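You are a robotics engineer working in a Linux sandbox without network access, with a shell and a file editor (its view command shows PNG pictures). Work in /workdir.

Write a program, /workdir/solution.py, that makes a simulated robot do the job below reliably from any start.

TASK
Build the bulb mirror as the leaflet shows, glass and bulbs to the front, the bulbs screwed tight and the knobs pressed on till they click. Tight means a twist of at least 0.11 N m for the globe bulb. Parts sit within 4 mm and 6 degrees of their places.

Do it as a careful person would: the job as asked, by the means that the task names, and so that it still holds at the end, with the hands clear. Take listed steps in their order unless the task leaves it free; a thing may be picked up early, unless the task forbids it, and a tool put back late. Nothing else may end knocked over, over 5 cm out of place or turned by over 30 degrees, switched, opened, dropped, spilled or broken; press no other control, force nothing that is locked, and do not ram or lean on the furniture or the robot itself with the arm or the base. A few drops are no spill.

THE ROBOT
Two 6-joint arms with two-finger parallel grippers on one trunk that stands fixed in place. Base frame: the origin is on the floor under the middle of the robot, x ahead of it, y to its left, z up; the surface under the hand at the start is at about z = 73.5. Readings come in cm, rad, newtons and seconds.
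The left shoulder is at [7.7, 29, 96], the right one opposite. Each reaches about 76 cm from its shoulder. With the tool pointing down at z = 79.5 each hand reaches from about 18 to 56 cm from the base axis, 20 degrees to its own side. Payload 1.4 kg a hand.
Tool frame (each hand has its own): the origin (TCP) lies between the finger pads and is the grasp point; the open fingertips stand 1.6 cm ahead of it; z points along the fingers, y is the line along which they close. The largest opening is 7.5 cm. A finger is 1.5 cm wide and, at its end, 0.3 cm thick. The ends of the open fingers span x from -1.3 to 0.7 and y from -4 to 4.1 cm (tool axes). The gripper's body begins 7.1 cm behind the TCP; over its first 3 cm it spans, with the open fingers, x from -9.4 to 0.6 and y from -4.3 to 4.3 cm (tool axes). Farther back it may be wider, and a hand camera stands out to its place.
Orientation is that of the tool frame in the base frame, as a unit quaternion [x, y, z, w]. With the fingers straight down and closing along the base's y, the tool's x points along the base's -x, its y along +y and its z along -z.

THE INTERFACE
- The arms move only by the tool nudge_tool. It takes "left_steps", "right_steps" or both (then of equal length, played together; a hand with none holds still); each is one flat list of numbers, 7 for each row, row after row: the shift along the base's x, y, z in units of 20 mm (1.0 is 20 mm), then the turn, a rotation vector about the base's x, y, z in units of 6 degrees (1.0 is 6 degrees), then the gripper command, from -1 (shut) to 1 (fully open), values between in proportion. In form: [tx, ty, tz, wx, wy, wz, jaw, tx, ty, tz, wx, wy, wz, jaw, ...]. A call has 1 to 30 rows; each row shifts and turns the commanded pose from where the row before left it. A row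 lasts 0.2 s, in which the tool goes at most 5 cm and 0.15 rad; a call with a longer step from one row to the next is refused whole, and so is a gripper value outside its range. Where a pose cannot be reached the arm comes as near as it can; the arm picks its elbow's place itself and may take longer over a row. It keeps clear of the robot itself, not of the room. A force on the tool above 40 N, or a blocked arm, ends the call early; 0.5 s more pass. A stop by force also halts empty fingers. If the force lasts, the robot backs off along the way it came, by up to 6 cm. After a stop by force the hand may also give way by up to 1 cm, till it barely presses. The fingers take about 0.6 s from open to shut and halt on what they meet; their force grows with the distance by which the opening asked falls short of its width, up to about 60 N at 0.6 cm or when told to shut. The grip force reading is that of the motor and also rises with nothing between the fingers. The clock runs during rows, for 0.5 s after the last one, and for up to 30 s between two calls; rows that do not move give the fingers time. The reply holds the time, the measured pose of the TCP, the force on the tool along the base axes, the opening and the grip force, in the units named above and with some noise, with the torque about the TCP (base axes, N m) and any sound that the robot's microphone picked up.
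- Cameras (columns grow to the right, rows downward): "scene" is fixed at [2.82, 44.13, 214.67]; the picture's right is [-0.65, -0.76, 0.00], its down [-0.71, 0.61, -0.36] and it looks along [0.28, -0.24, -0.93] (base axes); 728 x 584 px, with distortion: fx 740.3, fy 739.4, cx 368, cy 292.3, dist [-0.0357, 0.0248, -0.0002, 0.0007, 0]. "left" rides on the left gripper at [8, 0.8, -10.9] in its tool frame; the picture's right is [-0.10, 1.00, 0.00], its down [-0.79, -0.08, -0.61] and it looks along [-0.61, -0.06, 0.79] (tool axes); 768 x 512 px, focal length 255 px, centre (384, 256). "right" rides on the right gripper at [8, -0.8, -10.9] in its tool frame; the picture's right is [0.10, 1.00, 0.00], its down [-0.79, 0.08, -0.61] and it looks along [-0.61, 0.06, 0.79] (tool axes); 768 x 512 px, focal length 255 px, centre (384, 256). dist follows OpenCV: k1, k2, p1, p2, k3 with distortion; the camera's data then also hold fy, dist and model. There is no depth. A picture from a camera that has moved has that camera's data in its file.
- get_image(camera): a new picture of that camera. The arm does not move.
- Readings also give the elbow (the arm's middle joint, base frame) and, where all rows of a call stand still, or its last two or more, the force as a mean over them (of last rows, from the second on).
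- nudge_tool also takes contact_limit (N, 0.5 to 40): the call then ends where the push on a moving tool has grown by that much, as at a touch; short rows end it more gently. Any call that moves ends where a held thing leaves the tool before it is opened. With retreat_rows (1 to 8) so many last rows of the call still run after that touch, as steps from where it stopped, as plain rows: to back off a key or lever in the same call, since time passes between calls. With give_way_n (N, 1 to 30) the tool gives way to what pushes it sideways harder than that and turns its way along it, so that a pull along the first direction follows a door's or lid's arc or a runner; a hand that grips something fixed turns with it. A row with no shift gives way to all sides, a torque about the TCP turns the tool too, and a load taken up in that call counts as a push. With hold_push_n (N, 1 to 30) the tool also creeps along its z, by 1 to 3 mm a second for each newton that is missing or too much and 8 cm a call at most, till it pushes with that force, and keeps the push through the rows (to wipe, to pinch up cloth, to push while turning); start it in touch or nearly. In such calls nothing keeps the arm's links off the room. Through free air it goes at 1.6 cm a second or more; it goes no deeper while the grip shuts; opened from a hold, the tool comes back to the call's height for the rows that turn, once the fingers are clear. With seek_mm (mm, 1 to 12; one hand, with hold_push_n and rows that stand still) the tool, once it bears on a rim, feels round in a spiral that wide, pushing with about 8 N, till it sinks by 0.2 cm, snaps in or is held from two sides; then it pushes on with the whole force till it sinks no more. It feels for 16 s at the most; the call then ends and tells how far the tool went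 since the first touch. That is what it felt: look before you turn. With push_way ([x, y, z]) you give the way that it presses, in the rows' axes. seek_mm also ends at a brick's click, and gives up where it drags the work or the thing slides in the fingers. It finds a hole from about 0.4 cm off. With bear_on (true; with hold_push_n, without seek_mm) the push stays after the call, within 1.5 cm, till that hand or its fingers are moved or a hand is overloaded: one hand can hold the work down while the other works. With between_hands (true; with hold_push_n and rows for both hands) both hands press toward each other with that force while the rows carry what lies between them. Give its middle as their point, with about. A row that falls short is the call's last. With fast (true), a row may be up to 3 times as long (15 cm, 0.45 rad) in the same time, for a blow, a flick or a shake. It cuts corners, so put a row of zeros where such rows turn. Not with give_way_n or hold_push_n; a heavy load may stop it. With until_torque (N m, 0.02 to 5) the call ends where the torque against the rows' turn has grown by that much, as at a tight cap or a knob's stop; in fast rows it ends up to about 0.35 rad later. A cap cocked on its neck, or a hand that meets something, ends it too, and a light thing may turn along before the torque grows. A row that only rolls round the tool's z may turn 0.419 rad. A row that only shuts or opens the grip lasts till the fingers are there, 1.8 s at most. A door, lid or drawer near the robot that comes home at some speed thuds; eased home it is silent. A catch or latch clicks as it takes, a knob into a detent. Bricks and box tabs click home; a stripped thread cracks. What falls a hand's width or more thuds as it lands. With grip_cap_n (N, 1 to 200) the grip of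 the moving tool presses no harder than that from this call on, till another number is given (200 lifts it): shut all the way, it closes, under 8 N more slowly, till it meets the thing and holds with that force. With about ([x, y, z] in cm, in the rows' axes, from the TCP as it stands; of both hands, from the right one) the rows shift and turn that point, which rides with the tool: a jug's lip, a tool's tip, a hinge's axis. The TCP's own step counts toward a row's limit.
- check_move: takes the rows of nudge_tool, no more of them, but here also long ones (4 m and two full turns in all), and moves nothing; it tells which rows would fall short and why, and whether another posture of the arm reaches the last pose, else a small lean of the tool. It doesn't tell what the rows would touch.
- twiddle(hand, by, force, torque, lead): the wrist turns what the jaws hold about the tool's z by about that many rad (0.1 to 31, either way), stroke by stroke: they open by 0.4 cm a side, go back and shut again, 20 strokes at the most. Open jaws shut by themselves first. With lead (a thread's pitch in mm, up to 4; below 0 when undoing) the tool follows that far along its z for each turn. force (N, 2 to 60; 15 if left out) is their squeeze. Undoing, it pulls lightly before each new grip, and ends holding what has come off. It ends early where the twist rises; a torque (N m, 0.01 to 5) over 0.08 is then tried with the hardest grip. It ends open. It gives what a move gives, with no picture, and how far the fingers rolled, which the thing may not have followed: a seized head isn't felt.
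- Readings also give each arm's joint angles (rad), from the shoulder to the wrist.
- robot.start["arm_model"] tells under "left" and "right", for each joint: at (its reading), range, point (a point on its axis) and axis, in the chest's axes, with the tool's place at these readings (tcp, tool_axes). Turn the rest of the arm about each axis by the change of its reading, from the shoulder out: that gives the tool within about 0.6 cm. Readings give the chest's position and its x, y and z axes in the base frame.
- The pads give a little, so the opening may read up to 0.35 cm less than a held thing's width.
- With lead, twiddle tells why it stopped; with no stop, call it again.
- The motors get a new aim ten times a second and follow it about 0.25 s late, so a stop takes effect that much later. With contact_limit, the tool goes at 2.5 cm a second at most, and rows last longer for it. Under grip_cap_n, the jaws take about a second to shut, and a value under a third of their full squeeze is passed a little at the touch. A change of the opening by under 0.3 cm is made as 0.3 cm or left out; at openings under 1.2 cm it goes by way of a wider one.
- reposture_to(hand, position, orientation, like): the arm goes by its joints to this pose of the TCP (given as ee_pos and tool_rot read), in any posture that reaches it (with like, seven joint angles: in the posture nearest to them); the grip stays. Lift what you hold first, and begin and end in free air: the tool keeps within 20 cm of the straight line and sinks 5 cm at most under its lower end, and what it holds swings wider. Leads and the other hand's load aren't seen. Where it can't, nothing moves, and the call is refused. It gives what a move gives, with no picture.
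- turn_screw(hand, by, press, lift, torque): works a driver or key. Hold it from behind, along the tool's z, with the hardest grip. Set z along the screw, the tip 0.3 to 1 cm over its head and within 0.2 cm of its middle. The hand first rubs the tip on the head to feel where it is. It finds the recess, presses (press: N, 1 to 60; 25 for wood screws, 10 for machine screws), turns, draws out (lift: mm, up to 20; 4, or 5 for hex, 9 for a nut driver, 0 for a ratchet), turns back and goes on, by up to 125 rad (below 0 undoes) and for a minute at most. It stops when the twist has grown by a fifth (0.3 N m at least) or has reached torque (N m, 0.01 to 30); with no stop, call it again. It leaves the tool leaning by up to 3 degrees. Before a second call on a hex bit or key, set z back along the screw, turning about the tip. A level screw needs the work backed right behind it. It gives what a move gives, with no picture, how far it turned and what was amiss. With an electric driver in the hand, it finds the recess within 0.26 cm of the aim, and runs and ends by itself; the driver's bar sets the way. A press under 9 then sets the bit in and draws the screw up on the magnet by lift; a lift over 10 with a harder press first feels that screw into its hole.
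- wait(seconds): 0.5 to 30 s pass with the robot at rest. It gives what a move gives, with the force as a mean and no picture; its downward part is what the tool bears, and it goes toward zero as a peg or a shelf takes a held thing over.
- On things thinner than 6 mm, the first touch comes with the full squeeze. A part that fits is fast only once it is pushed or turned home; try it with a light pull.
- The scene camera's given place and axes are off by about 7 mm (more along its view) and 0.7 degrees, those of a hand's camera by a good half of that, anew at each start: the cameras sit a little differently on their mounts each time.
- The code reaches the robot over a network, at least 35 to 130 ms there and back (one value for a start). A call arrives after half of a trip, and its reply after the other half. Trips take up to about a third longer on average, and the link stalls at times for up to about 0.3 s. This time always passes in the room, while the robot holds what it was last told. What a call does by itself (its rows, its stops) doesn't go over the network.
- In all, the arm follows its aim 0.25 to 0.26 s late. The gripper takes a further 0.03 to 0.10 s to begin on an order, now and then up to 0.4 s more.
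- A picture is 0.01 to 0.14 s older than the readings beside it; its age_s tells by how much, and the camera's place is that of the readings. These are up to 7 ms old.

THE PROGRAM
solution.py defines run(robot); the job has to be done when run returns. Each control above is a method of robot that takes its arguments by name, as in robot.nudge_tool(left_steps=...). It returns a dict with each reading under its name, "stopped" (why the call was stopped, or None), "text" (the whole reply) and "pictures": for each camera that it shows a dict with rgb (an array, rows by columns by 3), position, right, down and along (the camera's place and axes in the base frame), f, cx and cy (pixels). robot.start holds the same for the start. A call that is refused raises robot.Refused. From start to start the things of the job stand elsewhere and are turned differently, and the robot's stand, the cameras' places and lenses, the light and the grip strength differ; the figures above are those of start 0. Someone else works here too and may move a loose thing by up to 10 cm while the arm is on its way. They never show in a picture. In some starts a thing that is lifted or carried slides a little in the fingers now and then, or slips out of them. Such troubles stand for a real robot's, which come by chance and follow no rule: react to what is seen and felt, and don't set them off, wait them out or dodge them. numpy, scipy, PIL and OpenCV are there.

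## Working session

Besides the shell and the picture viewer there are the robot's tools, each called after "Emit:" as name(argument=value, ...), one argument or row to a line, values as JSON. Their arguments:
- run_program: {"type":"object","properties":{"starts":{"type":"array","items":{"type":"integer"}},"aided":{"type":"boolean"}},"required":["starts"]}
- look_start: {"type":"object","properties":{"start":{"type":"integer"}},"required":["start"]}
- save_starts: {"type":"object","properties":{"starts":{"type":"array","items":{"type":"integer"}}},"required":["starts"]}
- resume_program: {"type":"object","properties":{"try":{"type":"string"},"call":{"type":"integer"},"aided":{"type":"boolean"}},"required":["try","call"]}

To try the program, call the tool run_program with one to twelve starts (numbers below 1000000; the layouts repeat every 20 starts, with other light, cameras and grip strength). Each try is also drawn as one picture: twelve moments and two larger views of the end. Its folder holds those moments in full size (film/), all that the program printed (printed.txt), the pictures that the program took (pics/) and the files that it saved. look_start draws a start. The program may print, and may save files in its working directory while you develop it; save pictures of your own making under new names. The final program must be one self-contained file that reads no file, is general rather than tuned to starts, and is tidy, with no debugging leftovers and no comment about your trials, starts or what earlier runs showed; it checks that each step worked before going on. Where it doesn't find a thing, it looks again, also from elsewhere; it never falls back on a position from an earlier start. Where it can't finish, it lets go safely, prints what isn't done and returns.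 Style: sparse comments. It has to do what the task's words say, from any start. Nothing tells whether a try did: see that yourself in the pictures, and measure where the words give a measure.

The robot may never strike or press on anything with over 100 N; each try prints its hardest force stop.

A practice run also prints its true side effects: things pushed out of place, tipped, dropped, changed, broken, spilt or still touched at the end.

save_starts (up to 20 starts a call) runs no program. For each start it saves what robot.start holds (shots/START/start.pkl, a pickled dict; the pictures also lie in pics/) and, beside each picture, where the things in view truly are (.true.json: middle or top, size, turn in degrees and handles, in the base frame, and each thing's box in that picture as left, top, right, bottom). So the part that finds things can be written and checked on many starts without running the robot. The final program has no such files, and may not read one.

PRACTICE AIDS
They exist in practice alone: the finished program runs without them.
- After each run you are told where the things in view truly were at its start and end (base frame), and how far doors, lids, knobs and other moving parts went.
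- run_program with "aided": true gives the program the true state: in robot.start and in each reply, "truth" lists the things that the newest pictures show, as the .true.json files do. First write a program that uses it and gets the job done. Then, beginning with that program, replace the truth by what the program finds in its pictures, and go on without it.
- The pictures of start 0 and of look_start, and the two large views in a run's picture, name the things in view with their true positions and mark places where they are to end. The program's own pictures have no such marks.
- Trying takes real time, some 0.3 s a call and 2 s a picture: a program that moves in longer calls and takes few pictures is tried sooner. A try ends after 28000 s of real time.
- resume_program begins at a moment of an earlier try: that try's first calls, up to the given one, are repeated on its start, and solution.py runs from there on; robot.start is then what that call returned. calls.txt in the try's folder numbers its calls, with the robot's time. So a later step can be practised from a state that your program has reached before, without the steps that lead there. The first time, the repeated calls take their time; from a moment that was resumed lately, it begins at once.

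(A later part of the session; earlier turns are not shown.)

```bash
cd /workdir; cat src/a_geom.py src/b_shape.py
```

```text
"""Builds the bulb mirror with two arms, guided by the hand cameras. Lengths are in cm."""
import itertools

import cv2
import numpy as np
from scipy.spatial.transform import Rotation

DEG = np.pi / 180
X, Y, Z = np.eye(3)
EYE = np.eye(4)
TABLE = 73.5


class Failed(Exception):
    """A step could not be done."""


# ---------------------------------------------------------------- poses

def norm(v):
    return np.linalg.norm(v, axis=-1)


def unit(v):
    v = np.asarray(v, float)
    return v / np.maximum(norm(v), 1e-12)[..., None]


def move(x, y=None, z=None):
    p = np.asarray(x, float) if y is None else np.stack(np.broadcast_arrays(x, y, z), -1)
    T = np.broadcast_to(EYE, p.shape[:-1] + (4, 4)).copy()
    T[..., :3, 3] = p
    return T


def turn(axis, angle):
    c, s = np.cos(angle), np.sin(angle)
    i, j = (axis + 1) % 3, (axis + 2) % 3
    T = np.broadcast_to(EYE, np.shape(c) + (4, 4)).copy()
    T[..., i, i], T[..., i, j], T[..., j, i], T[..., j, j] = c, -s, s, c
    return T


def rx(degrees):
    return turn(0, np.multiply(degrees, DEG))


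def ry(degrees):
    return turn(1, np.multiply(degrees, DEG))


def rz(degrees):
    return turn(2, np.multiply(degrees, DEG))


def frame(R, p):
    T = move(p)
    T[..., :3, :3] = R
    return T


def inv(T):
    R = np.swapaxes(T[..., :3, :3], -1, -2)
    return frame(R, -(R @ T[..., :3, 3:])[..., 0])


def apply(T, points):
    return np.asarray(points, float) @ np.swapaxes(T[..., :3, :3], -1, -2) + T[..., :3, 3]


def exp6(d):
    return frame(cv2.Rodrigues(np.array(d[3:], float))[0], d[:3])


def log6(T):
    return np.r_[T[:3, 3], Rotation.from_matrix(T[:3, :3]).as_rotvec()]


def difference(T, T0):
    """Shift and turn, in the base's axes, that take T0 to T."""
    return np.r_[T[:3, 3] - T0[:3, 3], Rotation.from_matrix(T[:3, :3] @ T0[:3, :3].T).as_rotvec()]


def adjoint(T):
    R = T[:3, :3]
    return np.block([[R, np.cross(T[:3, 3], R.T).T], [np.zeros((3, 3)), R]])


def spread(shift, degrees):
    return np.r_[np.broadcast_to(shift, 3), np.broadcast_to(degrees, 3) * DEG]


def heading(v):
    return np.arctan2(v[..., 1], v[..., 0]) / DEG


def wrap(degrees, period=360):
    return (degrees + period / 2) % period - period / 2


def grid(*axes):
    return [a.ravel() for a in np.meshgrid(*[np.asarray(a, float) for a in axes], indexing='ij')]


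def tool(p, yaw=0, pitch=0, roll=0):
    """Tool pose at p: pitch 0 points down, 90 along the yaw with the camera underneath."""
    return move(p) @ rz(yaw) @ ry(180 - np.asarray(pitch)) @ rz(roll)


# ---------------------------------------------------------------- arm kinematics

LOW = np.array([-2.583, -1.536, 0.035, -1.536, 0.035, -2.059])
HIGH = np.array([3.019, 2.059, 3.054, 1.536, 3.107, 2.059])
UPPER, FORE, FORE_BEND = 26.4, np.hypot(24.5, 6), np.arctan2(6, 24.5)
FLANGE = move(16.63, 0, -4.4) @ ry(90)
LINKS = [move(2, 0, 0), move(0, 0, UPPER), move(24.5, 0, 6), move(7.4, 0, 0)]


def chain(side, q):
    """Frames of the six joints and of the tool."""
    C = [move(6, 30 * side, 96) @ turn(2, -side * q[..., 0])]
    C.append(C[-1] @ LINKS[0] @ turn(1, q[..., 1]))
    C.append(C[-1] @ LINKS[1] @ turn(1, q[..., 2] - np.pi / 2))
    C.append(C[-1] @ LINKS[2] @ turn(1, q[..., 3]))
    C.append(C[-1] @ LINKS[3] @ turn(2, side * (q[..., 4] - np.pi / 2)))
    C.append(C[-1] @ turn(0, -side * q[..., 5]))
    return np.stack(C + [C[-1] @ FLANGE], -3)


def forward(side, q):
    return chain(side, q)[..., 6, :, :]


def inverse(side, T):
    """Joint angles for tool poses; NaN where the arm is too short."""
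    W = T @ inv(FLANGE)
    w = W[..., :3, 3] - (6, 30 * side, 96)
    azimuth = np.arctan2(w[..., 1], w[..., 0])
    M = turn(2, -azimuth) @ W
    dip = np.arctan2(-M[..., 2, 0], M[..., 0, 0])
    x = np.hypot(w[..., 0], w[..., 1]) - 2 - 7.4 * np.cos(dip)
    z = w[..., 2] + 7.4 * np.sin(dip)
    d = np.hypot(x, z)
    with np.errstate(invalid='ignore', divide='ignore'):
        q2 = np.pi / 2 - np.arctan2(z, x) - np.arccos((UPPER ** 2 + d * d - FORE ** 2) / (2 * UPPER * d))
        q3 = np.pi - np.arccos((UPPER ** 2 + FORE ** 2 - d * d) / (2 * UPPER * FORE)) + FORE_BEND
        q4 = wrap(dip - q2 - q3 + np.pi / 2, 2 * np.pi)
    q5 = side * np.arcsin(np.clip(M[..., 1, 0], -1, 1)) + np.pi / 2
    return np.stack([-side * azimuth, q2, q3, q4, q5, -side * np.arctan2(-M[..., 1, 2], M[..., 1, 1])], -1)


def joint_room(q):
    """Degrees to the nearest joint limit or to a straight elbow."""
    room = np.minimum(q - LOW, HIGH - q).min(-1)
    return np.nan_to_num(np.minimum(room, (q[..., 2] - 0.55) / 2), nan=-9) / DEG


def joint_twists(side, C):
    """Motion about the origin that each joint causes, as a 6 x 6 matrix."""
    axes = np.array([-side * C[0, :3, 2], C[1, :3, 1], C[2, :3, 1], C[3, :3, 1],
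                     side * C[4, :3, 2], -side * C[5, :3, 0]])
    return np.vstack([np.cross(C[:6, :3, 3], axes).T, axes.T])


def levers(C):
    """Level distances from the shoulder, elbow and wrist to the hand, on which gravity pulls."""
    hand = C[..., 5, :3, 3] + 5 * C[..., 5, :3, 0]
    reach = ((hand[..., None, :] - C[..., :6, :3, 3]) * C[..., :1, :3, 0]).sum(-1)
    return (reach - (0, 30, 25, 7, 0, 0)) * (0, 1, 1, 1, 0, 0)


# ---------------------------------------------------------------- shapes of the things

class Shape:
    """Edges that a camera can match, and rounded boxes that hide or obstruct."""

    def __init__(self):
        self.creases, self.flanks, self.balls, self.solids, self.groups = [], [], [], [], 0

    def line(self, a, b, n1, n2=None, weight=1.0, trim=0.15):
        a, b = np.array(a, float), np.array(b, float)
        length, along = norm(b - a), unit(b - a)
        count = int(min(4 + length * 1.2, length * 4 + 1))
        self.groups += 1
        for u in trim + (length - 2 * trim) * (np.arange(count) + 0.5) / count:
            self.creases.append(np.r_[a + along * u, along, n1, n1 if n2 is None else n2,
                                      weight, length / count, self.groups])

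    def ring(self, T, radius, n1=(0, 1), n2=None, weight=1.0, count=18):
        """A circle about the z of T between two faces, whose normals are (radial, axial)."""
        n2 = n2 or n1
        for k in range(count):
            out, along, up, centre = (T @ rz(360 * k / count))[:3].T
            self.groups += k % (count // 2) == 0
            self.creases.append(np.r_[centre + out * radius, along, out * n1[0] + up * n1[1],
                                      out * n2[0] + up * n2[1], weight, 6.28 * radius / count, self.groups])

    def cone(self, T, r0, h0, r1, h1, weight=1.0):
        length = np.hypot(h1 - h0, r1 - r0)
        count = int(length / 0.3 + 1.5)
        self.groups += 2
        for u in 0.1 + 0.8 * (np.arange(count) + 0.5) / count:
            self.flanks.append(np.r_[apply(T, Z * (h0 + (h1 - h0) * u)), T[:3, 2], r0 + (r1 - r0) * u,
                                     (r0 - r1) / (h1 - h0), weight, length / count, self.groups])

    def solid(self, low, high, rounding=0.0):
        low, high = np.array(low, float), np.array(high, float)
        self.solids.append(np.r_[(low + high) / 2, np.maximum((high - low) / 2 - rounding, 0), rounding])

    def box(self, low, high, weight=1.0):
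        self.solid(low, high)
        axes = np.eye(3)
        for k, si, sj in itertools.product(range(3), (-1, 1), (-1, 1)):
            i, j = (k + 1) % 3, (k + 2) % 3
            a = np.array(low, float)
            a[i], a[j] = (low, high)[si > 0][i], (low, high)[sj > 0][j]
            self.line(a, a + axes[k] * (high[k] - low[k]), axes[i] * si, axes[j] * sj, weight)

    def outline(self, T, half_x, half_y, weight=1.0, trim=0.3):
        corners = apply(T, np.array([(-1, -1, 0), (1, -1, 0), (1, 1, 0), (-1, 1, 0)]) * (half_x, half_y, 0))
        for k in range(4):
            self.line(corners[k - 1], corners[k], T[:3, 2], None, weight, trim)

    def finish(self):
        self.creases = np.reshape(self.creases, (-1, 15))
        self.flanks = np.reshape(self.flanks, (-1, 11))
        self.solids = np.reshape(self.solids, (-1, 7))
        probes = []
        for s in self.solids:
            steps = [np.linspace(-h, h, int(h / 1.3 + 2) if h > 0.25 else 1) for h in s[3:6]]
            points = np.stack(grid(*steps), 1)
            points = points[(abs(abs(points) - s[3:6]) < 0.26).sum(1) >= 2]
            probes += [np.r_[s[:3] + p, s[6]] for p in points]
        self.probes = np.reshape(probes, (-1, 4))
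        return self

    def edges(self, eye):
        """Rows of point, tangent, weight, spacing and group of the edges that face the eye."""
        E = self.creases
        sight = unit(eye - E[:, :3])
        facing = np.maximum((sight * E[:, 6:9]).sum(1), (sight * E[:, 9:12]).sum(1))
        rows = [np.c_[E[:, :6], E[:, 12:]][facing > 0.1]]
        F = self.flanks
        axis = F[:, 3:6]
        height = ((eye - F[:, :3]) * axis).sum(1)
        radial = eye - F[:, :3] - height[:, None] * axis
        cos = ((F[:, 6] - F[:, 7] * height) / (norm(radial) + 1e-9))[:, None]
        for sign in (0, 1):
            sin = (2 * sign - 1) * np.sqrt(np.maximum(1 - cos ** 2, 0))
            out = unit(radial) * cos + np.cross(axis, unit(radial)) * sin
            rows.append(np.c_[F[:, :3] + out * F[:, 6:7], unit(axis - out * F[:, 7:8]), F[:, 8:10],
                              F[:, 10] - sign][abs(cos[:, 0]) < 0.9])
        for radius in self.balls:
            a, k = unit(eye), np.arange(36)
            u = unit(np.cross(a, (0.3, 0.5, 0.81)))
            out = u * np.cos(k * np.pi / 18)[:, None] + np.cross(a, u) * np.sin(k * np.pi / 18)[:, None]
            sin = min(radius / norm(eye), 0.99)
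            points = radius * (a * sin + out * np.sqrt(1 - sin ** 2))
            rows.append(np.c_[points, np.cross(a, out), np.tile((1, radius * 0.17), (36, 1)),
                              self.groups + 1 + k // 12][points[:, 2] > -0.85 * radius])
        return np.vstack(rows)


BASE_TOP, POCKET_X, POCKET_Y, POCKET_DEPTH = 2.97, 10.5, 2.2, 2.35
SHAFT_X, SHAFT_Y, SHAFT_TOP = 3.95, -3.0, 4.1
POST_TOP, STUD_TOP, GROOVE_Y = 18.2, 23.1, 0.4
PANE_WIDTH, PANE_HEIGHT = 18.4, 15.9
MOUTH, BULB_TIP, BULB_RADIUS = -2.8, 4.4, 2.0
SOCKETS = {'post': [move(0, MOUTH, z) @ rx(90) for z in (6.8, 14.4)],
           'rail': [move(x, MOUTH, 0) @ rx(90) for x in (-4, 4)]}
TRAY_FLOOR = 0.4
NESTS = [move(x, y, 4.98) for y in (-5.5, 2.0) for x in (7.4, 0, -7.4)]
PANE_SLOT = move(0, 11.5, 0.7)


def add_sockets(s, kind):
    for T in SOCKETS[kind]:
        s.ring(T, 1.13, (0, 1), (1, 0), 0.7)
        s.ring(T @ move(0, 0, -0.2), 0.68, weight=0.5, count=14)
        s.solid(T[:3, 3] - (1.1, 0, 1.1), T[:3, 3] + (1.1, 1.5, 1.1), 0.6)


def base_shape():
    s = Shape()
    s.box((-14.5, -6, 0), (14.5, 6, BASE_TOP))
    for sign in (-1, 1):
        s.outline(move(sign * POCKET_X, POCKET_Y, BASE_TOP - 0.14), 1.82, 1.52)
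        s.cone(move(sign * SHAFT_X, SHAFT_Y, 0), 0.3, BASE_TOP, 0.3, SHAFT_TOP - 0.15, 0.3)
    return s.finish()


def post_shape():
    s = Shape()
    s.box((-1.8, -1.5, 0), (1.8, 1.5, POST_TOP))
    s.cone(EYE, 0.46, POST_TOP, 0.46, STUD_TOP - 0.3)
    s.solid((-0.45, -0.45, POST_TOP), (0.45, 0.45, STUD_TOP), 0.3)
    add_sockets(s, 'post')
    return s.finish()


def rail_shape():
    s = Shape()
    s.box((-12.3, -1.5, -1.8), (12.3, 1.5, 1.8))
    add_sockets(s, 'rail')
    for x, flip in itertools.product((-POCKET_X, POCKET_X), (0, 180)):
        s.ring(move(x, 0, 0) @ rx(flip) @ move(0, 0, 1.65), 0.5, weight=0.5, count=12)
    return s.finish()


def pane_shape():
    s = Shape()
    s.box((-PANE_WIDTH / 2, -0.2, 0), (PANE_WIDTH / 2, 0.2, PANE_HEIGHT), 0.7)
    return s.finish()


def bulb_shape():
    s = Shape()
    s.balls.append(BULB_RADIUS)
    s.cone(EYE, 0.65, 0.3 - BULB_TIP, 0.65, -2.7)
    s.solid(-np.full(3, BULB_RADIUS), np.full(3, BULB_RADIUS), BULB_RADIUS)
    s.solid((-0.65, -0.65, -BULB_TIP), (0.65, 0.65, -1), 0.5)
    return s.finish()


def knob_shape():
    s = Shape()
    s.ring(move(0, 0, 1.82), 0.96)
    s.ring(EYE, 1.2, (1, 0), weight=0.5)
    s.cone(EYE, 1.2, 0, 1.2, 1.6)
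    s.solid((-1.15, -1.15, 0), (1.15, 1.15, 1.8), 0.6)
    return s.finish()


def finial_shape():
    s = Shape()
    s.ring(EYE, 0.92, (1, 0), weight=0.5)
    s.cone(EYE, 0.92, 0, 0.92, 1.4)
    s.ring(move(0, 0, 2.5), 1.05, (1, 0.2), weight=0.7)
    s.ring(move(0, 0, 3.25), 0.58, weight=0.5, count=12)
    s.solid((-1, -1, 0), (1, 1, 3.3), 0.7)
    return s.finish()


def tray_shape(with_bulbs):
    s = Shape()
    s.outline(move(0, 0, 1.55), 12.95, 15.95, 0.4, 2.5)
    s.solid((-13, -16, -1), (13, 16, TRAY_FLOOR))
    for sign in (-1, 1):
        s.solid((sign * 12.6 - 0.4, -16, 0), (sign * 12.6 + 0.4, 16, 1.6))
        s.solid((-13, sign * 15.6 - 0.4, 0), (13, sign * 15.6 + 0.4, 1.6))
    if with_bulbs:
        s.box((-9.9, -8.0, 0), (9.9, 4.5, 1.85), 0.5)
        s.box((-11.2, 9.8, 0), (11.2, 13.2, 2.6), 0.5)
    return s.finish()


def finger_shape(side, gap):
    """Outline of a hand's own fingers as its camera sees them."""
    s = Shape()
    strokes = [(-1, [(0.71, -0.2, 0.91), (0.67, -0.63, -1.35), (0.71, -2.34, -5.49)]),
               (1, [(0.66, 0.25, 1.03), (0.7, 0.67, -1.42), (0.62, 2.28, -5.05), (0.51, 2.37, -7.25)])]
    if gap > 7:
        strokes += [(-1, [(-0.62, 0.23, 0.59), (-5.85, -0.23, -4.69)]),
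                    (1, [(-0.85, -0.06, 1.07), (-4.9, 0.22, -3.23)]),
                    (1, [(1.01, -1.44, -6.65), (0.99, -3.37, -6.64)]),
                    (0, [(0.27, -1.87, -7.25), (0.26, 0.2, -7.25)])]
    for finger, points in strokes:
        points = (np.array(points) + Y * finger * gap / 2) * (1, side, 1)
            s.line(a, b, X - Z)
    return s.finish()


SHAPES = {'base': base_shape(), 'post': post_shape(), 'rail': rail_shape(), 'pane': pane_shape(),
          'bulb': bulb_shape(), 'knob': knob_shape(), 'finial': finial_shape(),
          'frame tray': tray_shape(False), 'bulb tray': tray_shape(True)}


def arm_spheres(gap):
    """Link, centre, radius and extra berth of spheres that cover an arm."""
    rows = [(1, 0, 0, z, 4.3, 1.2) for z in (0, 7, 14, 20, 26.4)]
    rows += [(2, x, 0, 6, 3.5, 1.2) for x in (2, 8, 14, 19)] + [(2, 24.5, 0, 5, 3.6, 1.2)]
    rows += [(3, 3, 0, 2, 3.6, 1), (3, 7.4, 0, 5.5, 3.9, 1), (4, 0, 0, 0, 3.6, 1), (4, 3.5, 0, 0, 3.2, 1)]
    rows += [(6, -4.4, 0, -11, 3.3, 0.6), (6, 8.9, 0, -12.4, 2.3, 0.6)]
    rows += [(6, x, 0, -13, 1.2, 0.6) for x in (0.5, 3, 5.5)]
    rows += [(6, x, y, -8.4, 1.8, 0.5) for x in (-0.9, -4.4, -7.8) for y in (-2.8, 0, 2.8)]
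    fingers = [(1.4, 0.2, (-1.1, -0.3, 0.5)), (0.5, 0.24, (-1.8, -0.7, 0.45)), (-0.5, 0.3, (-2.6, -1.1, 0.4)),
               (-1.6, 0.4, (-3.3, -1.5, 0.3)), (-3, 0.7, (-3.9, 0)), (-4.6, 1.05, (-6, -3.2, -0.3)),
               (-6.2, 1.2, (-8.4, -4.4, -0.5))]
    rows += [(6, x, sign * (gap / 2 + r), z, r, 0) for z, r, xs in fingers for x in xs for sign in (-1, 1)]
    return np.array(rows)
```

```bash
cd /workdir; cat src/c_see.py src/d_arm.py
```

```text
# ---------------------------------------------------------------- pictures

FOCAL, CENTRE = 254.8, np.array([383.5, 255.5])


def nominal_mount(side):
    along = unit([-0.609, -0.06 * side, 0.791])
    right = unit([-0.0975 * side, 0.995, 0])
    right = unit(right - along * (along @ right))
    return frame(np.array([right, np.cross(along, right), along]).T, (8.02, 0.8 * side, -10.96))


def project(camera, points):
    local = (points - camera[:3, 3]) @ camera[:3, :3]
    return local[..., :2] / np.maximum(local[..., 2:], 0.5) * FOCAL + CENTRE, local[..., 2]


def sample(image, uv):
    count = uv.size // 2
    flat = np.zeros((count // 1000 + 1) * 2000, np.float32)
    flat[:uv.size] = uv.ravel()
    out = cv2.remap(image, flat.reshape(-1, 1000, 2), None, cv2.INTER_LINEAR, borderMode=cv2.BORDER_REPLICATE)
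    return out.reshape((-1,) + image.shape[2:])[:count].reshape(uv.shape[:-1] + image.shape[2:])


def hand_mask(mount, gap):
    mask = np.zeros((512, 768), np.uint8)
    tip = [(0.7, 0, 1.6), (0.7, 0.3, 1.6), (-1.3, 0, 1.6), (0.7, 0.67, -1.4), (0.7, 0, -1.4), (-3.2, 0, -1.4)]
    root = tip[3:] + [(0.7, 2.4, -5.1), (0.7, 2.5, -7.3), (0.7, 0, -7.3), (-8, 0, -6)]
    body = [(0.9, 4.5, -6.5), (0.9, 4.5, -10), (-2, 3, -16), (0.9, -4.5, -6.5), (0.9, -4.5, -10), (-2, -3, -16)]
    hulls = [(np.array(part) + Y * gap / 2) * (1, sign, 1) for part in (tip, root) for sign in (-1, 1)]
    for hull in hulls + [np.array(body)]:
        cv2.fillConvexPoly(mask, cv2.convexHull(project(mount, hull)[0].astype(np.int32)), 255)
    mask = cv2.dilate(mask, np.ones((7, 7)))
    mask[:3] = mask[-3:] = mask[:, :3] = mask[:, -3:] = 255
    return mask


def blocked(eye, points, boxes, pad):
    """Which points lie behind one of the boxes (rows: rotation, centre, half size, rounding)."""
    R, centre, half, rounding = boxes[:, :9].reshape(-1, 3, 3), boxes[:, 9:12], boxes[:, 12:15], boxes[:, 15]
    length = norm(points - eye)
    ray = unit(points - eye) @ R + 1e-9
    start = (eye - centre)[:, None] @ R
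    reach = (half + (rounding + pad)[:, None])[:, None]
    a, b = (-reach - start) / ray, (reach - start) / ray
    enter, leave = np.minimum(a, b).max(2), np.maximum(a, b).min(2)
    nearest = start - ray * (ray * start).sum(2, keepdims=True)
    inside = norm(nearest) < (norm(half) + rounding + pad)[:, None]
    deep = np.where(half.any(1)[:, None], enter, -(ray * start).sum(2) - 0.5 * rounding[:, None])
    return (inside & (enter < leave) & (leave > 0) & (deep < length - np.maximum(0.1, 4 * pad)[:, None])).any(0)


class View:
    """One picture of a hand camera."""

    def __init__(self, arm, rgb):
        self.arm, self.rgb, self.camera, self.matches = arm, rgb, None, {}
        self.image = cv2.GaussianBlur(np.sqrt(rgb.astype(np.float32) + 8) * 16, (0, 0), 0.6)
        self.mask = hand_mask(arm.mount, arm.gap)
        self.fields = {}

    def field(self, blur):
        """Edge strength and doubled edge angle, as a vector for each pixel."""
        if not self.fields:
            grey = self.image.mean(2, keepdims=True)
            image = grey + 2 * (self.image - grey)
            gx, gy = (cv2.Sobel(image, -1, *d) / 8 for d in ((1, 0), (0, 1)))
            v = np.stack([(gx * gx - gy * gy).mean(2), 2 * (gx * gy).mean(2)], 2)
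            self.fields[0] = v / (norm(v) + 30)[..., None]
        if blur not in self.fields:
            self.fields[blur] = cv2.GaussianBlur(self.fields[0], (0, 0), blur)
        return self.fields[blur]

    def peaks(self, uv, normal, reach):
        """Offsets and strengths of the image's edges along the normals."""
        s = np.arange(-reach - 1, reach + 1.01, 0.5)
        along = normal[:, ::-1] * (-1, 1)
        spots = uv[:, None, None] + s[:, None, None] * normal[:, None, None]
        profile = sample(self.image, spots + np.arange(-1.5, 2)[:, None] * along[:, None, None]).mean(2)
        step = profile[:, 2:] - profile[:, :-2]
        grey = step.mean(2)
        size = np.sqrt(grey ** 2 + 4 * ((step - grey[..., None]) ** 2).mean(2))
        a, b, c = size[:, :-2], size[:, 1:-1], size[:, 2:]
        strength = b * ((b >= a) & (b > c))
        offset = s[2:-2] + np.clip(0.25 * (a - c) / np.minimum(a - 2 * b + c, -1e-6), -0.3, 0.3)
        best = np.argsort(-strength, 1)[:, :4]
        strength = np.take_along_axis(strength, best, 1)
        return np.take_along_axis(offset, best, 1), strength ** 2 / (strength ** 2 + 30)


class Outline:
    """The edges of a shape as a camera, given in the shape's frame, should see them."""

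    def __init__(self, rows, camera):
        P = rows[:, :3]
        self.uv, depth = project(camera, P)
        self.normal = unit((np.cross(P - camera[:3, 3], rows[:, 3:6]) @ camera[:3, :3])[:, :2])
        slope = (self.uv - CENTRE) / FOCAL
        pull = (camera[:3, :2].T - slope[:, :, None] * camera[:3, 2]) * (FOCAL / depth)[:, None, None]
        self.flow = np.concatenate([pull, np.cross(P[:, None], pull)], 2)
        self.J = (self.normal[:, :, None] * self.flow).sum(1)
        pixels = norm(project(camera, P + rows[:, 3:6] * rows[:, 7:8])[0] - self.uv)
        group = rows[:, 8].astype(int)
        # Points of one edge share their errors, so an edge counts as few measurements.
        length = np.bincount(group, pixels)[group] + 1e-9
        self.count = rows[:, 6] * pixels / length * 3 * length / (length + 25)
        self.weight = rows[:, 6] * pixels / np.sqrt(1 + length / 40)
        self.noise = 0.4 ** 2 + (0.02 * FOCAL / depth) ** 2


def coarse_guesses(view, outline, root, rng):
    """Twists, in units of the prior's root, that put the outline on edges of the picture."""
    pick = rng.choice(len(outline.uv), 90, p=outline.weight / outline.weight.sum())
    flow, (nx, ny) = outline.flow[pick] @ root, outline.normal[pick].T
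    doubled = np.stack([nx * nx - ny * ny, 2 * nx * ny], 1)
    scale = np.sqrt((flow ** 2).sum(1).mean(0))
    guesses = rng.normal(size=(2500, 6)) * 1.25
    for blur, keep in ((3.0, 60), (2.0, 40), (1.2, 40)):
        spots = outline.uv[pick] + (flow @ guesses.T).transpose(2, 0, 1)
        score = (sample(view.field(blur), spots) * doubled).sum(2).mean(1)
        best = guesses[np.argsort(-score * np.exp(-0.012 * (guesses ** 2).sum(1)))[:keep]]
        guesses = np.repeat(best, 25, 0) + rng.normal(size=(keep * 25, 6)) * np.minimum(0.6 * blur / scale, 0.5)
    chosen = []
    for guess in best:
        if all(norm((guess - other) * scale) > 4 for other in chosen):
            chosen.append(guess)
    return chosen[:4]


def refine(view, rows, camera, root, guess, widths):
    """Fits the edges from one guess; gives the score, the twist and the picture's information on it."""
    for width in widths:
        outline = Outline(rows, inv(exp6(root @ guess)) @ camera)
        offset, strength = view.peaks(outline.uv, outline.normal, np.ceil(2.2 * width))
        J, start, index = outline.J @ root, guess, np.arange(len(rows))
        for sigma in width * np.array([1, 0.85, 0.7, 0.6]):
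            fit = strength * np.exp(-0.5 * ((offset - (J @ (guess - start))[:, None]) / sigma) ** 2)
            best = fit.argmax(1)
            trust, target = fit[index, best], offset[index, best] + J @ start
            w = trust * outline.count / outline.noise
            guess = np.linalg.solve(J.T @ (J * w[:, None]) + np.eye(6), J.T @ (w * target))
    evidence = outline.J.T @ (w * target)
    score = trust @ outline.weight / outline.weight.sum()
    return score, guess, outline.J.T @ (outline.J * w[:, None]), evidence


# ---------------------------------------------------------------- what is known

class Thing:
    """A part or tray, placed in the frame of a hand, of another thing or of the robot's base."""

    def __init__(self, kind, shape=None):
        self.kind, self.shape = kind, shape or SHAPES[kind]
        self.parent, self.local, self.slot = None, EYE, None
        self.known = self.fitted = False

    def pose(self):
        return self.local if self.parent is None else self.parent.pose() @ self.local

    def jacobian(self, size):
        H = np.zeros((6, size)) if self.parent is None else self.parent.jacobian(size)
        H[:, self.slot] += adjoint(self.pose())
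        return H

    def correct(self, d):
        self.local = self.local @ exp6(d)

    def boxes(self, T=None):
        T, solids = self.pose() if T is None else T, self.shape.solids
        return np.c_[np.tile(T[:3, :3].ravel(), (len(solids), 1)), apply(T, solids[:, :3]), solids[:, 3:]]


class Belief:
    """One Kalman filter over the errors of both arms and the poses of all things."""

    def __init__(self):
        self.P, self.arms, self.things = np.zeros((0, 0)), [], []
        self.rng = np.random.default_rng(1)

    def enrol(self, member, sigma):
        size = len(self.P)
        member.slot = slice(size, size + len(sigma))
        self.P = np.pad(self.P, (0, len(sigma)))
        self.P[member.slot, member.slot] = np.diag(np.square(sigma))

    def add(self, kind, shape=None):
        thing = Thing(kind, shape)
        self.enrol(thing, np.zeros(6))
        self.things.append(thing)
        return thing

    def put(self, thing, parent, local, sigma, about=None):
        """Forgets where the thing was; sigma is in the axes of about, a frame of the parent."""
        thing.parent, thing.local, thing.known = parent, local, True
        self.P[thing.slot] = self.P[:, thing.slot] = 0
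        self.loosen(thing, sigma, about)

    def loosen(self, thing, sigma, about=None):
        A = adjoint(inv(thing.local) @ (move(thing.local[:3, 3]) if about is None else about)) * sigma
        self.P[thing.slot, thing.slot] += A @ A.T

    def relative(self, thing, arm):
        """How the state moves the thing against the arm's camera, in the thing's frame."""
        size = len(self.P)
        return adjoint(inv(thing.pose())) @ (thing.jacobian(size) - arm.camera_jacobian(size))

    def update(self, H, information, evidence):
        PH = self.P @ H.T
        gain = PH @ np.linalg.inv(np.eye(len(H)) + information @ H @ PH)
        step = gain @ evidence
        self.P -= gain @ information @ PH.T
        self.P = (self.P + self.P.T) / 2
        for member in self.arms + self.things:
            member.correct(step[member.slot])

    def visible(self, view, thing):
        arm, T = view.arm, thing.pose()
        camera = arm.camera()
        eye = camera[:3, 3]
        rows = thing.shape.edges(apply(inv(T), eye))
        points = apply(T, rows[:, :3])
        uv, depth = project(camera, points)
        keep = (depth > 2) & (depth < 70) & (abs(uv - CENTRE) < CENTRE - 3).all(1)
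        if thing.kind == 'fingers':
            return rows[keep]
        keep &= (sample(view.mask, uv) == 0) & (points[:, 2] > TABLE + TRAY_FLOOR + 0.25)
        if keep.any():
            parts = [(t.boxes(), -0.12 if t is thing else -0.08 if t.parent is thing or t is thing.parent else 0.08)
                     for t in self.things if t.known]
            parts += [(other.boxes(), 0.2) for other in self.arms if other is not arm]
            pad = np.concatenate([np.full(len(boxes), pad) for boxes, pad in parts])
            keep[keep] = ~blocked(eye, points[keep], np.vstack([boxes for boxes, _ in parts]), pad)
        return rows[keep]

    def match(self, view, thing):
        """Best fit of a thing in a picture, or None where too little of it is in view."""
        rows = self.visible(view, thing)
        if len(rows) < 10:
            return None
        camera = inv(thing.pose()) @ view.arm.camera()
        outline = Outline(rows, camera)
        if outline.weight.sum() < 18:
            return None
        H = self.relative(thing, view.arm)
        S = H @ self.P @ H.T + np.diag(spread(0.003, 0.01) ** 2)
        L = np.linalg.cholesky(S)
        flow = outline.flow.reshape(-1, 6) @ L
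        root = L @ np.linalg.eigh(flow.T @ flow)[1]
        doubt = np.sqrt((flow ** 2).sum(1).mean())
        guesses = [np.zeros(6)] + (coarse_guesses(view, outline, root, self.rng) if doubt > 1.3 else [])
        fits = [refine(view, rows, camera, root, guess, (2.6, 1.6)) for guess in guesses]
        score, guess, information, evidence = max(fits, key=lambda f: f[0] * np.exp(-0.008 * f[1] @ f[1]))
        return Match(score, norm(guess), doubt, outline.weight.sum(), root @ guess, (H, information, evidence))

    def observe(self, view, things=None):
        """Corrects the belief by a picture; gives each thing's match."""
        camera, matches = view.arm.camera(), {}

        def rank(thing):
            return np.trace(self.P[thing.slot, thing.slot][:3, :3]) + 0.05 / (1 + len(thing.shape.probes))

        for thing in sorted(things or [t for t in self.things if t.known and t.kind != 'fingers'], key=rank):
            if norm(thing.pose()[:3, 3] - camera[:3, 3]) < 65 and (found := self.match(view, thing)):
                matches[thing] = found
                if found.good:
                    self.update(*found.measurement)
        view.camera = view.arm.camera()
        return matches


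class Match:
    def __init__(self, score, surprise, doubt, size, twist, measurement):
        self.score, self.surprise, self.doubt, self.size = score, surprise, doubt, size
        self.twist, self.measurement = twist, measurement
        self.good = score > 0.4 and surprise < 5.5


# ---------------------------------------------------------------- arms

DEAD_BAND = np.array([0, 0, 0, 0.4, 0.4, 0.4]) * DEG
SLACK = np.array([0.06, 0.06, 0.08, 0.15, 0.15, 0.18]) * DEG
SAG = np.array([0, 0.012, 0.035, 0.02, 0, 0]) * DEG


class Arm:
    """Readings and the estimated true geometry of one arm."""

    def __init__(self, belief, name):
        self.name, self.side, self.belief = name, 1 if name == 'left' else -1, belief
        self.errors = np.array([np.zeros(6), np.zeros(6), SAG, np.zeros(6)])
        self.root, self.mount = EYE, nominal_mount(self.side)
        self.shoulder = move(6, 30 * self.side, 90)
        self.q = self.goal = self.aim = self.force = self.torque = self.cached = None
        self.way, self.gap, self.jaw = np.zeros(6), 7.5, 1.0
        sigma = [np.array([1, 1.5, 2, 3, 2.2, 2.2]) * DEG, SLACK, SAG * 0.8, np.full(6, 0.08 * DEG),
                 spread((0.9, 0.6, 0.5), 0.45), spread(0.27, 0.25)]
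        belief.enrol(self, np.concatenate(sigma))
        belief.arms.append(self)

    def read(self, R, position):
        self.q, self.cached = inverse(self.side, frame(R, position)), None

    def anchor(self):
        """Takes the arm to be resting where it was told to, so that the next rows cancel its lag."""
        self.goal, self.aim = self.q, self.q + DEAD_BAND * self.way

    def error(self, q):
        offset, slack, sag, backlash = self.errors
        return offset + slack + sag * levers(chain(self.side, q)) + backlash * self.way

    def frames(self, q=None):
        if q is not None:
            return self.root @ chain(self.side, q + self.error(q))
        if self.cached is None:
            self.cached = self.frames(self.q)
        return self.cached

    def pose(self, q=None):
        return self.frames(q)[..., 6, :, :]

    def camera(self):
        return self.pose() @ self.mount

    def solve(self, T):
        """Readings at which the tool truly is at T."""
        true = inverse(self.side, inv(self.root) @ T)
        return true - self.error(true - self.errors[0])

    def jacobian(self, size):
        J = joint_twists(self.side, self.frames())
        H = np.zeros((6, size))
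        H[:, self.slot][:, :30] = np.hstack([J, J, J * levers(chain(self.side, self.q)), J * self.way,
                                            adjoint(self.root @ self.shoulder)])
        return H

    def camera_jacobian(self, size):
        H = self.jacobian(size)
        H[:, self.slot][:, 30:] = adjoint(self.camera())
        return H

    def correct(self, d):
        self.errors = self.errors + d[:24].reshape(4, 6)
        self.root = self.root @ self.shoulder @ exp6(d[24:30]) @ inv(self.shoulder)
        self.mount, self.cached = self.mount @ exp6(d[30:]), None

    def age(self, travel):
        """What the model doesn't explain changes as the arm travels."""
        keep, P = np.exp(-(travel + 0.3 * DEG) / (25 * DEG)), self.belief.P
        slack = slice(self.slot.start + 6, self.slot.start + 12)
        self.errors[1] *= keep
        P[slack] *= keep
        P[:, slack] *= keep
        P[slack, slack] += np.diag((1 - keep ** 2) * SLACK ** 2)
        self.cached = None

    def spheres(self, C, gap=None):
        table = arm_spheres(self.gap if gap is None else gap)
        T = C[..., table[:, 0].astype(int), :, :]
        return (T[..., :3, :3] @ table[:, 1:4, None])[..., 0] + T[..., :3, 3], table[:, 4], table[:, 5]

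    def boxes(self, q=None):
        centres, radii, _ = self.spheres(self.frames(q))
        return np.c_[np.tile(np.eye(3).ravel(), (len(radii), 1)), centres, 0 * centres, radii]
```

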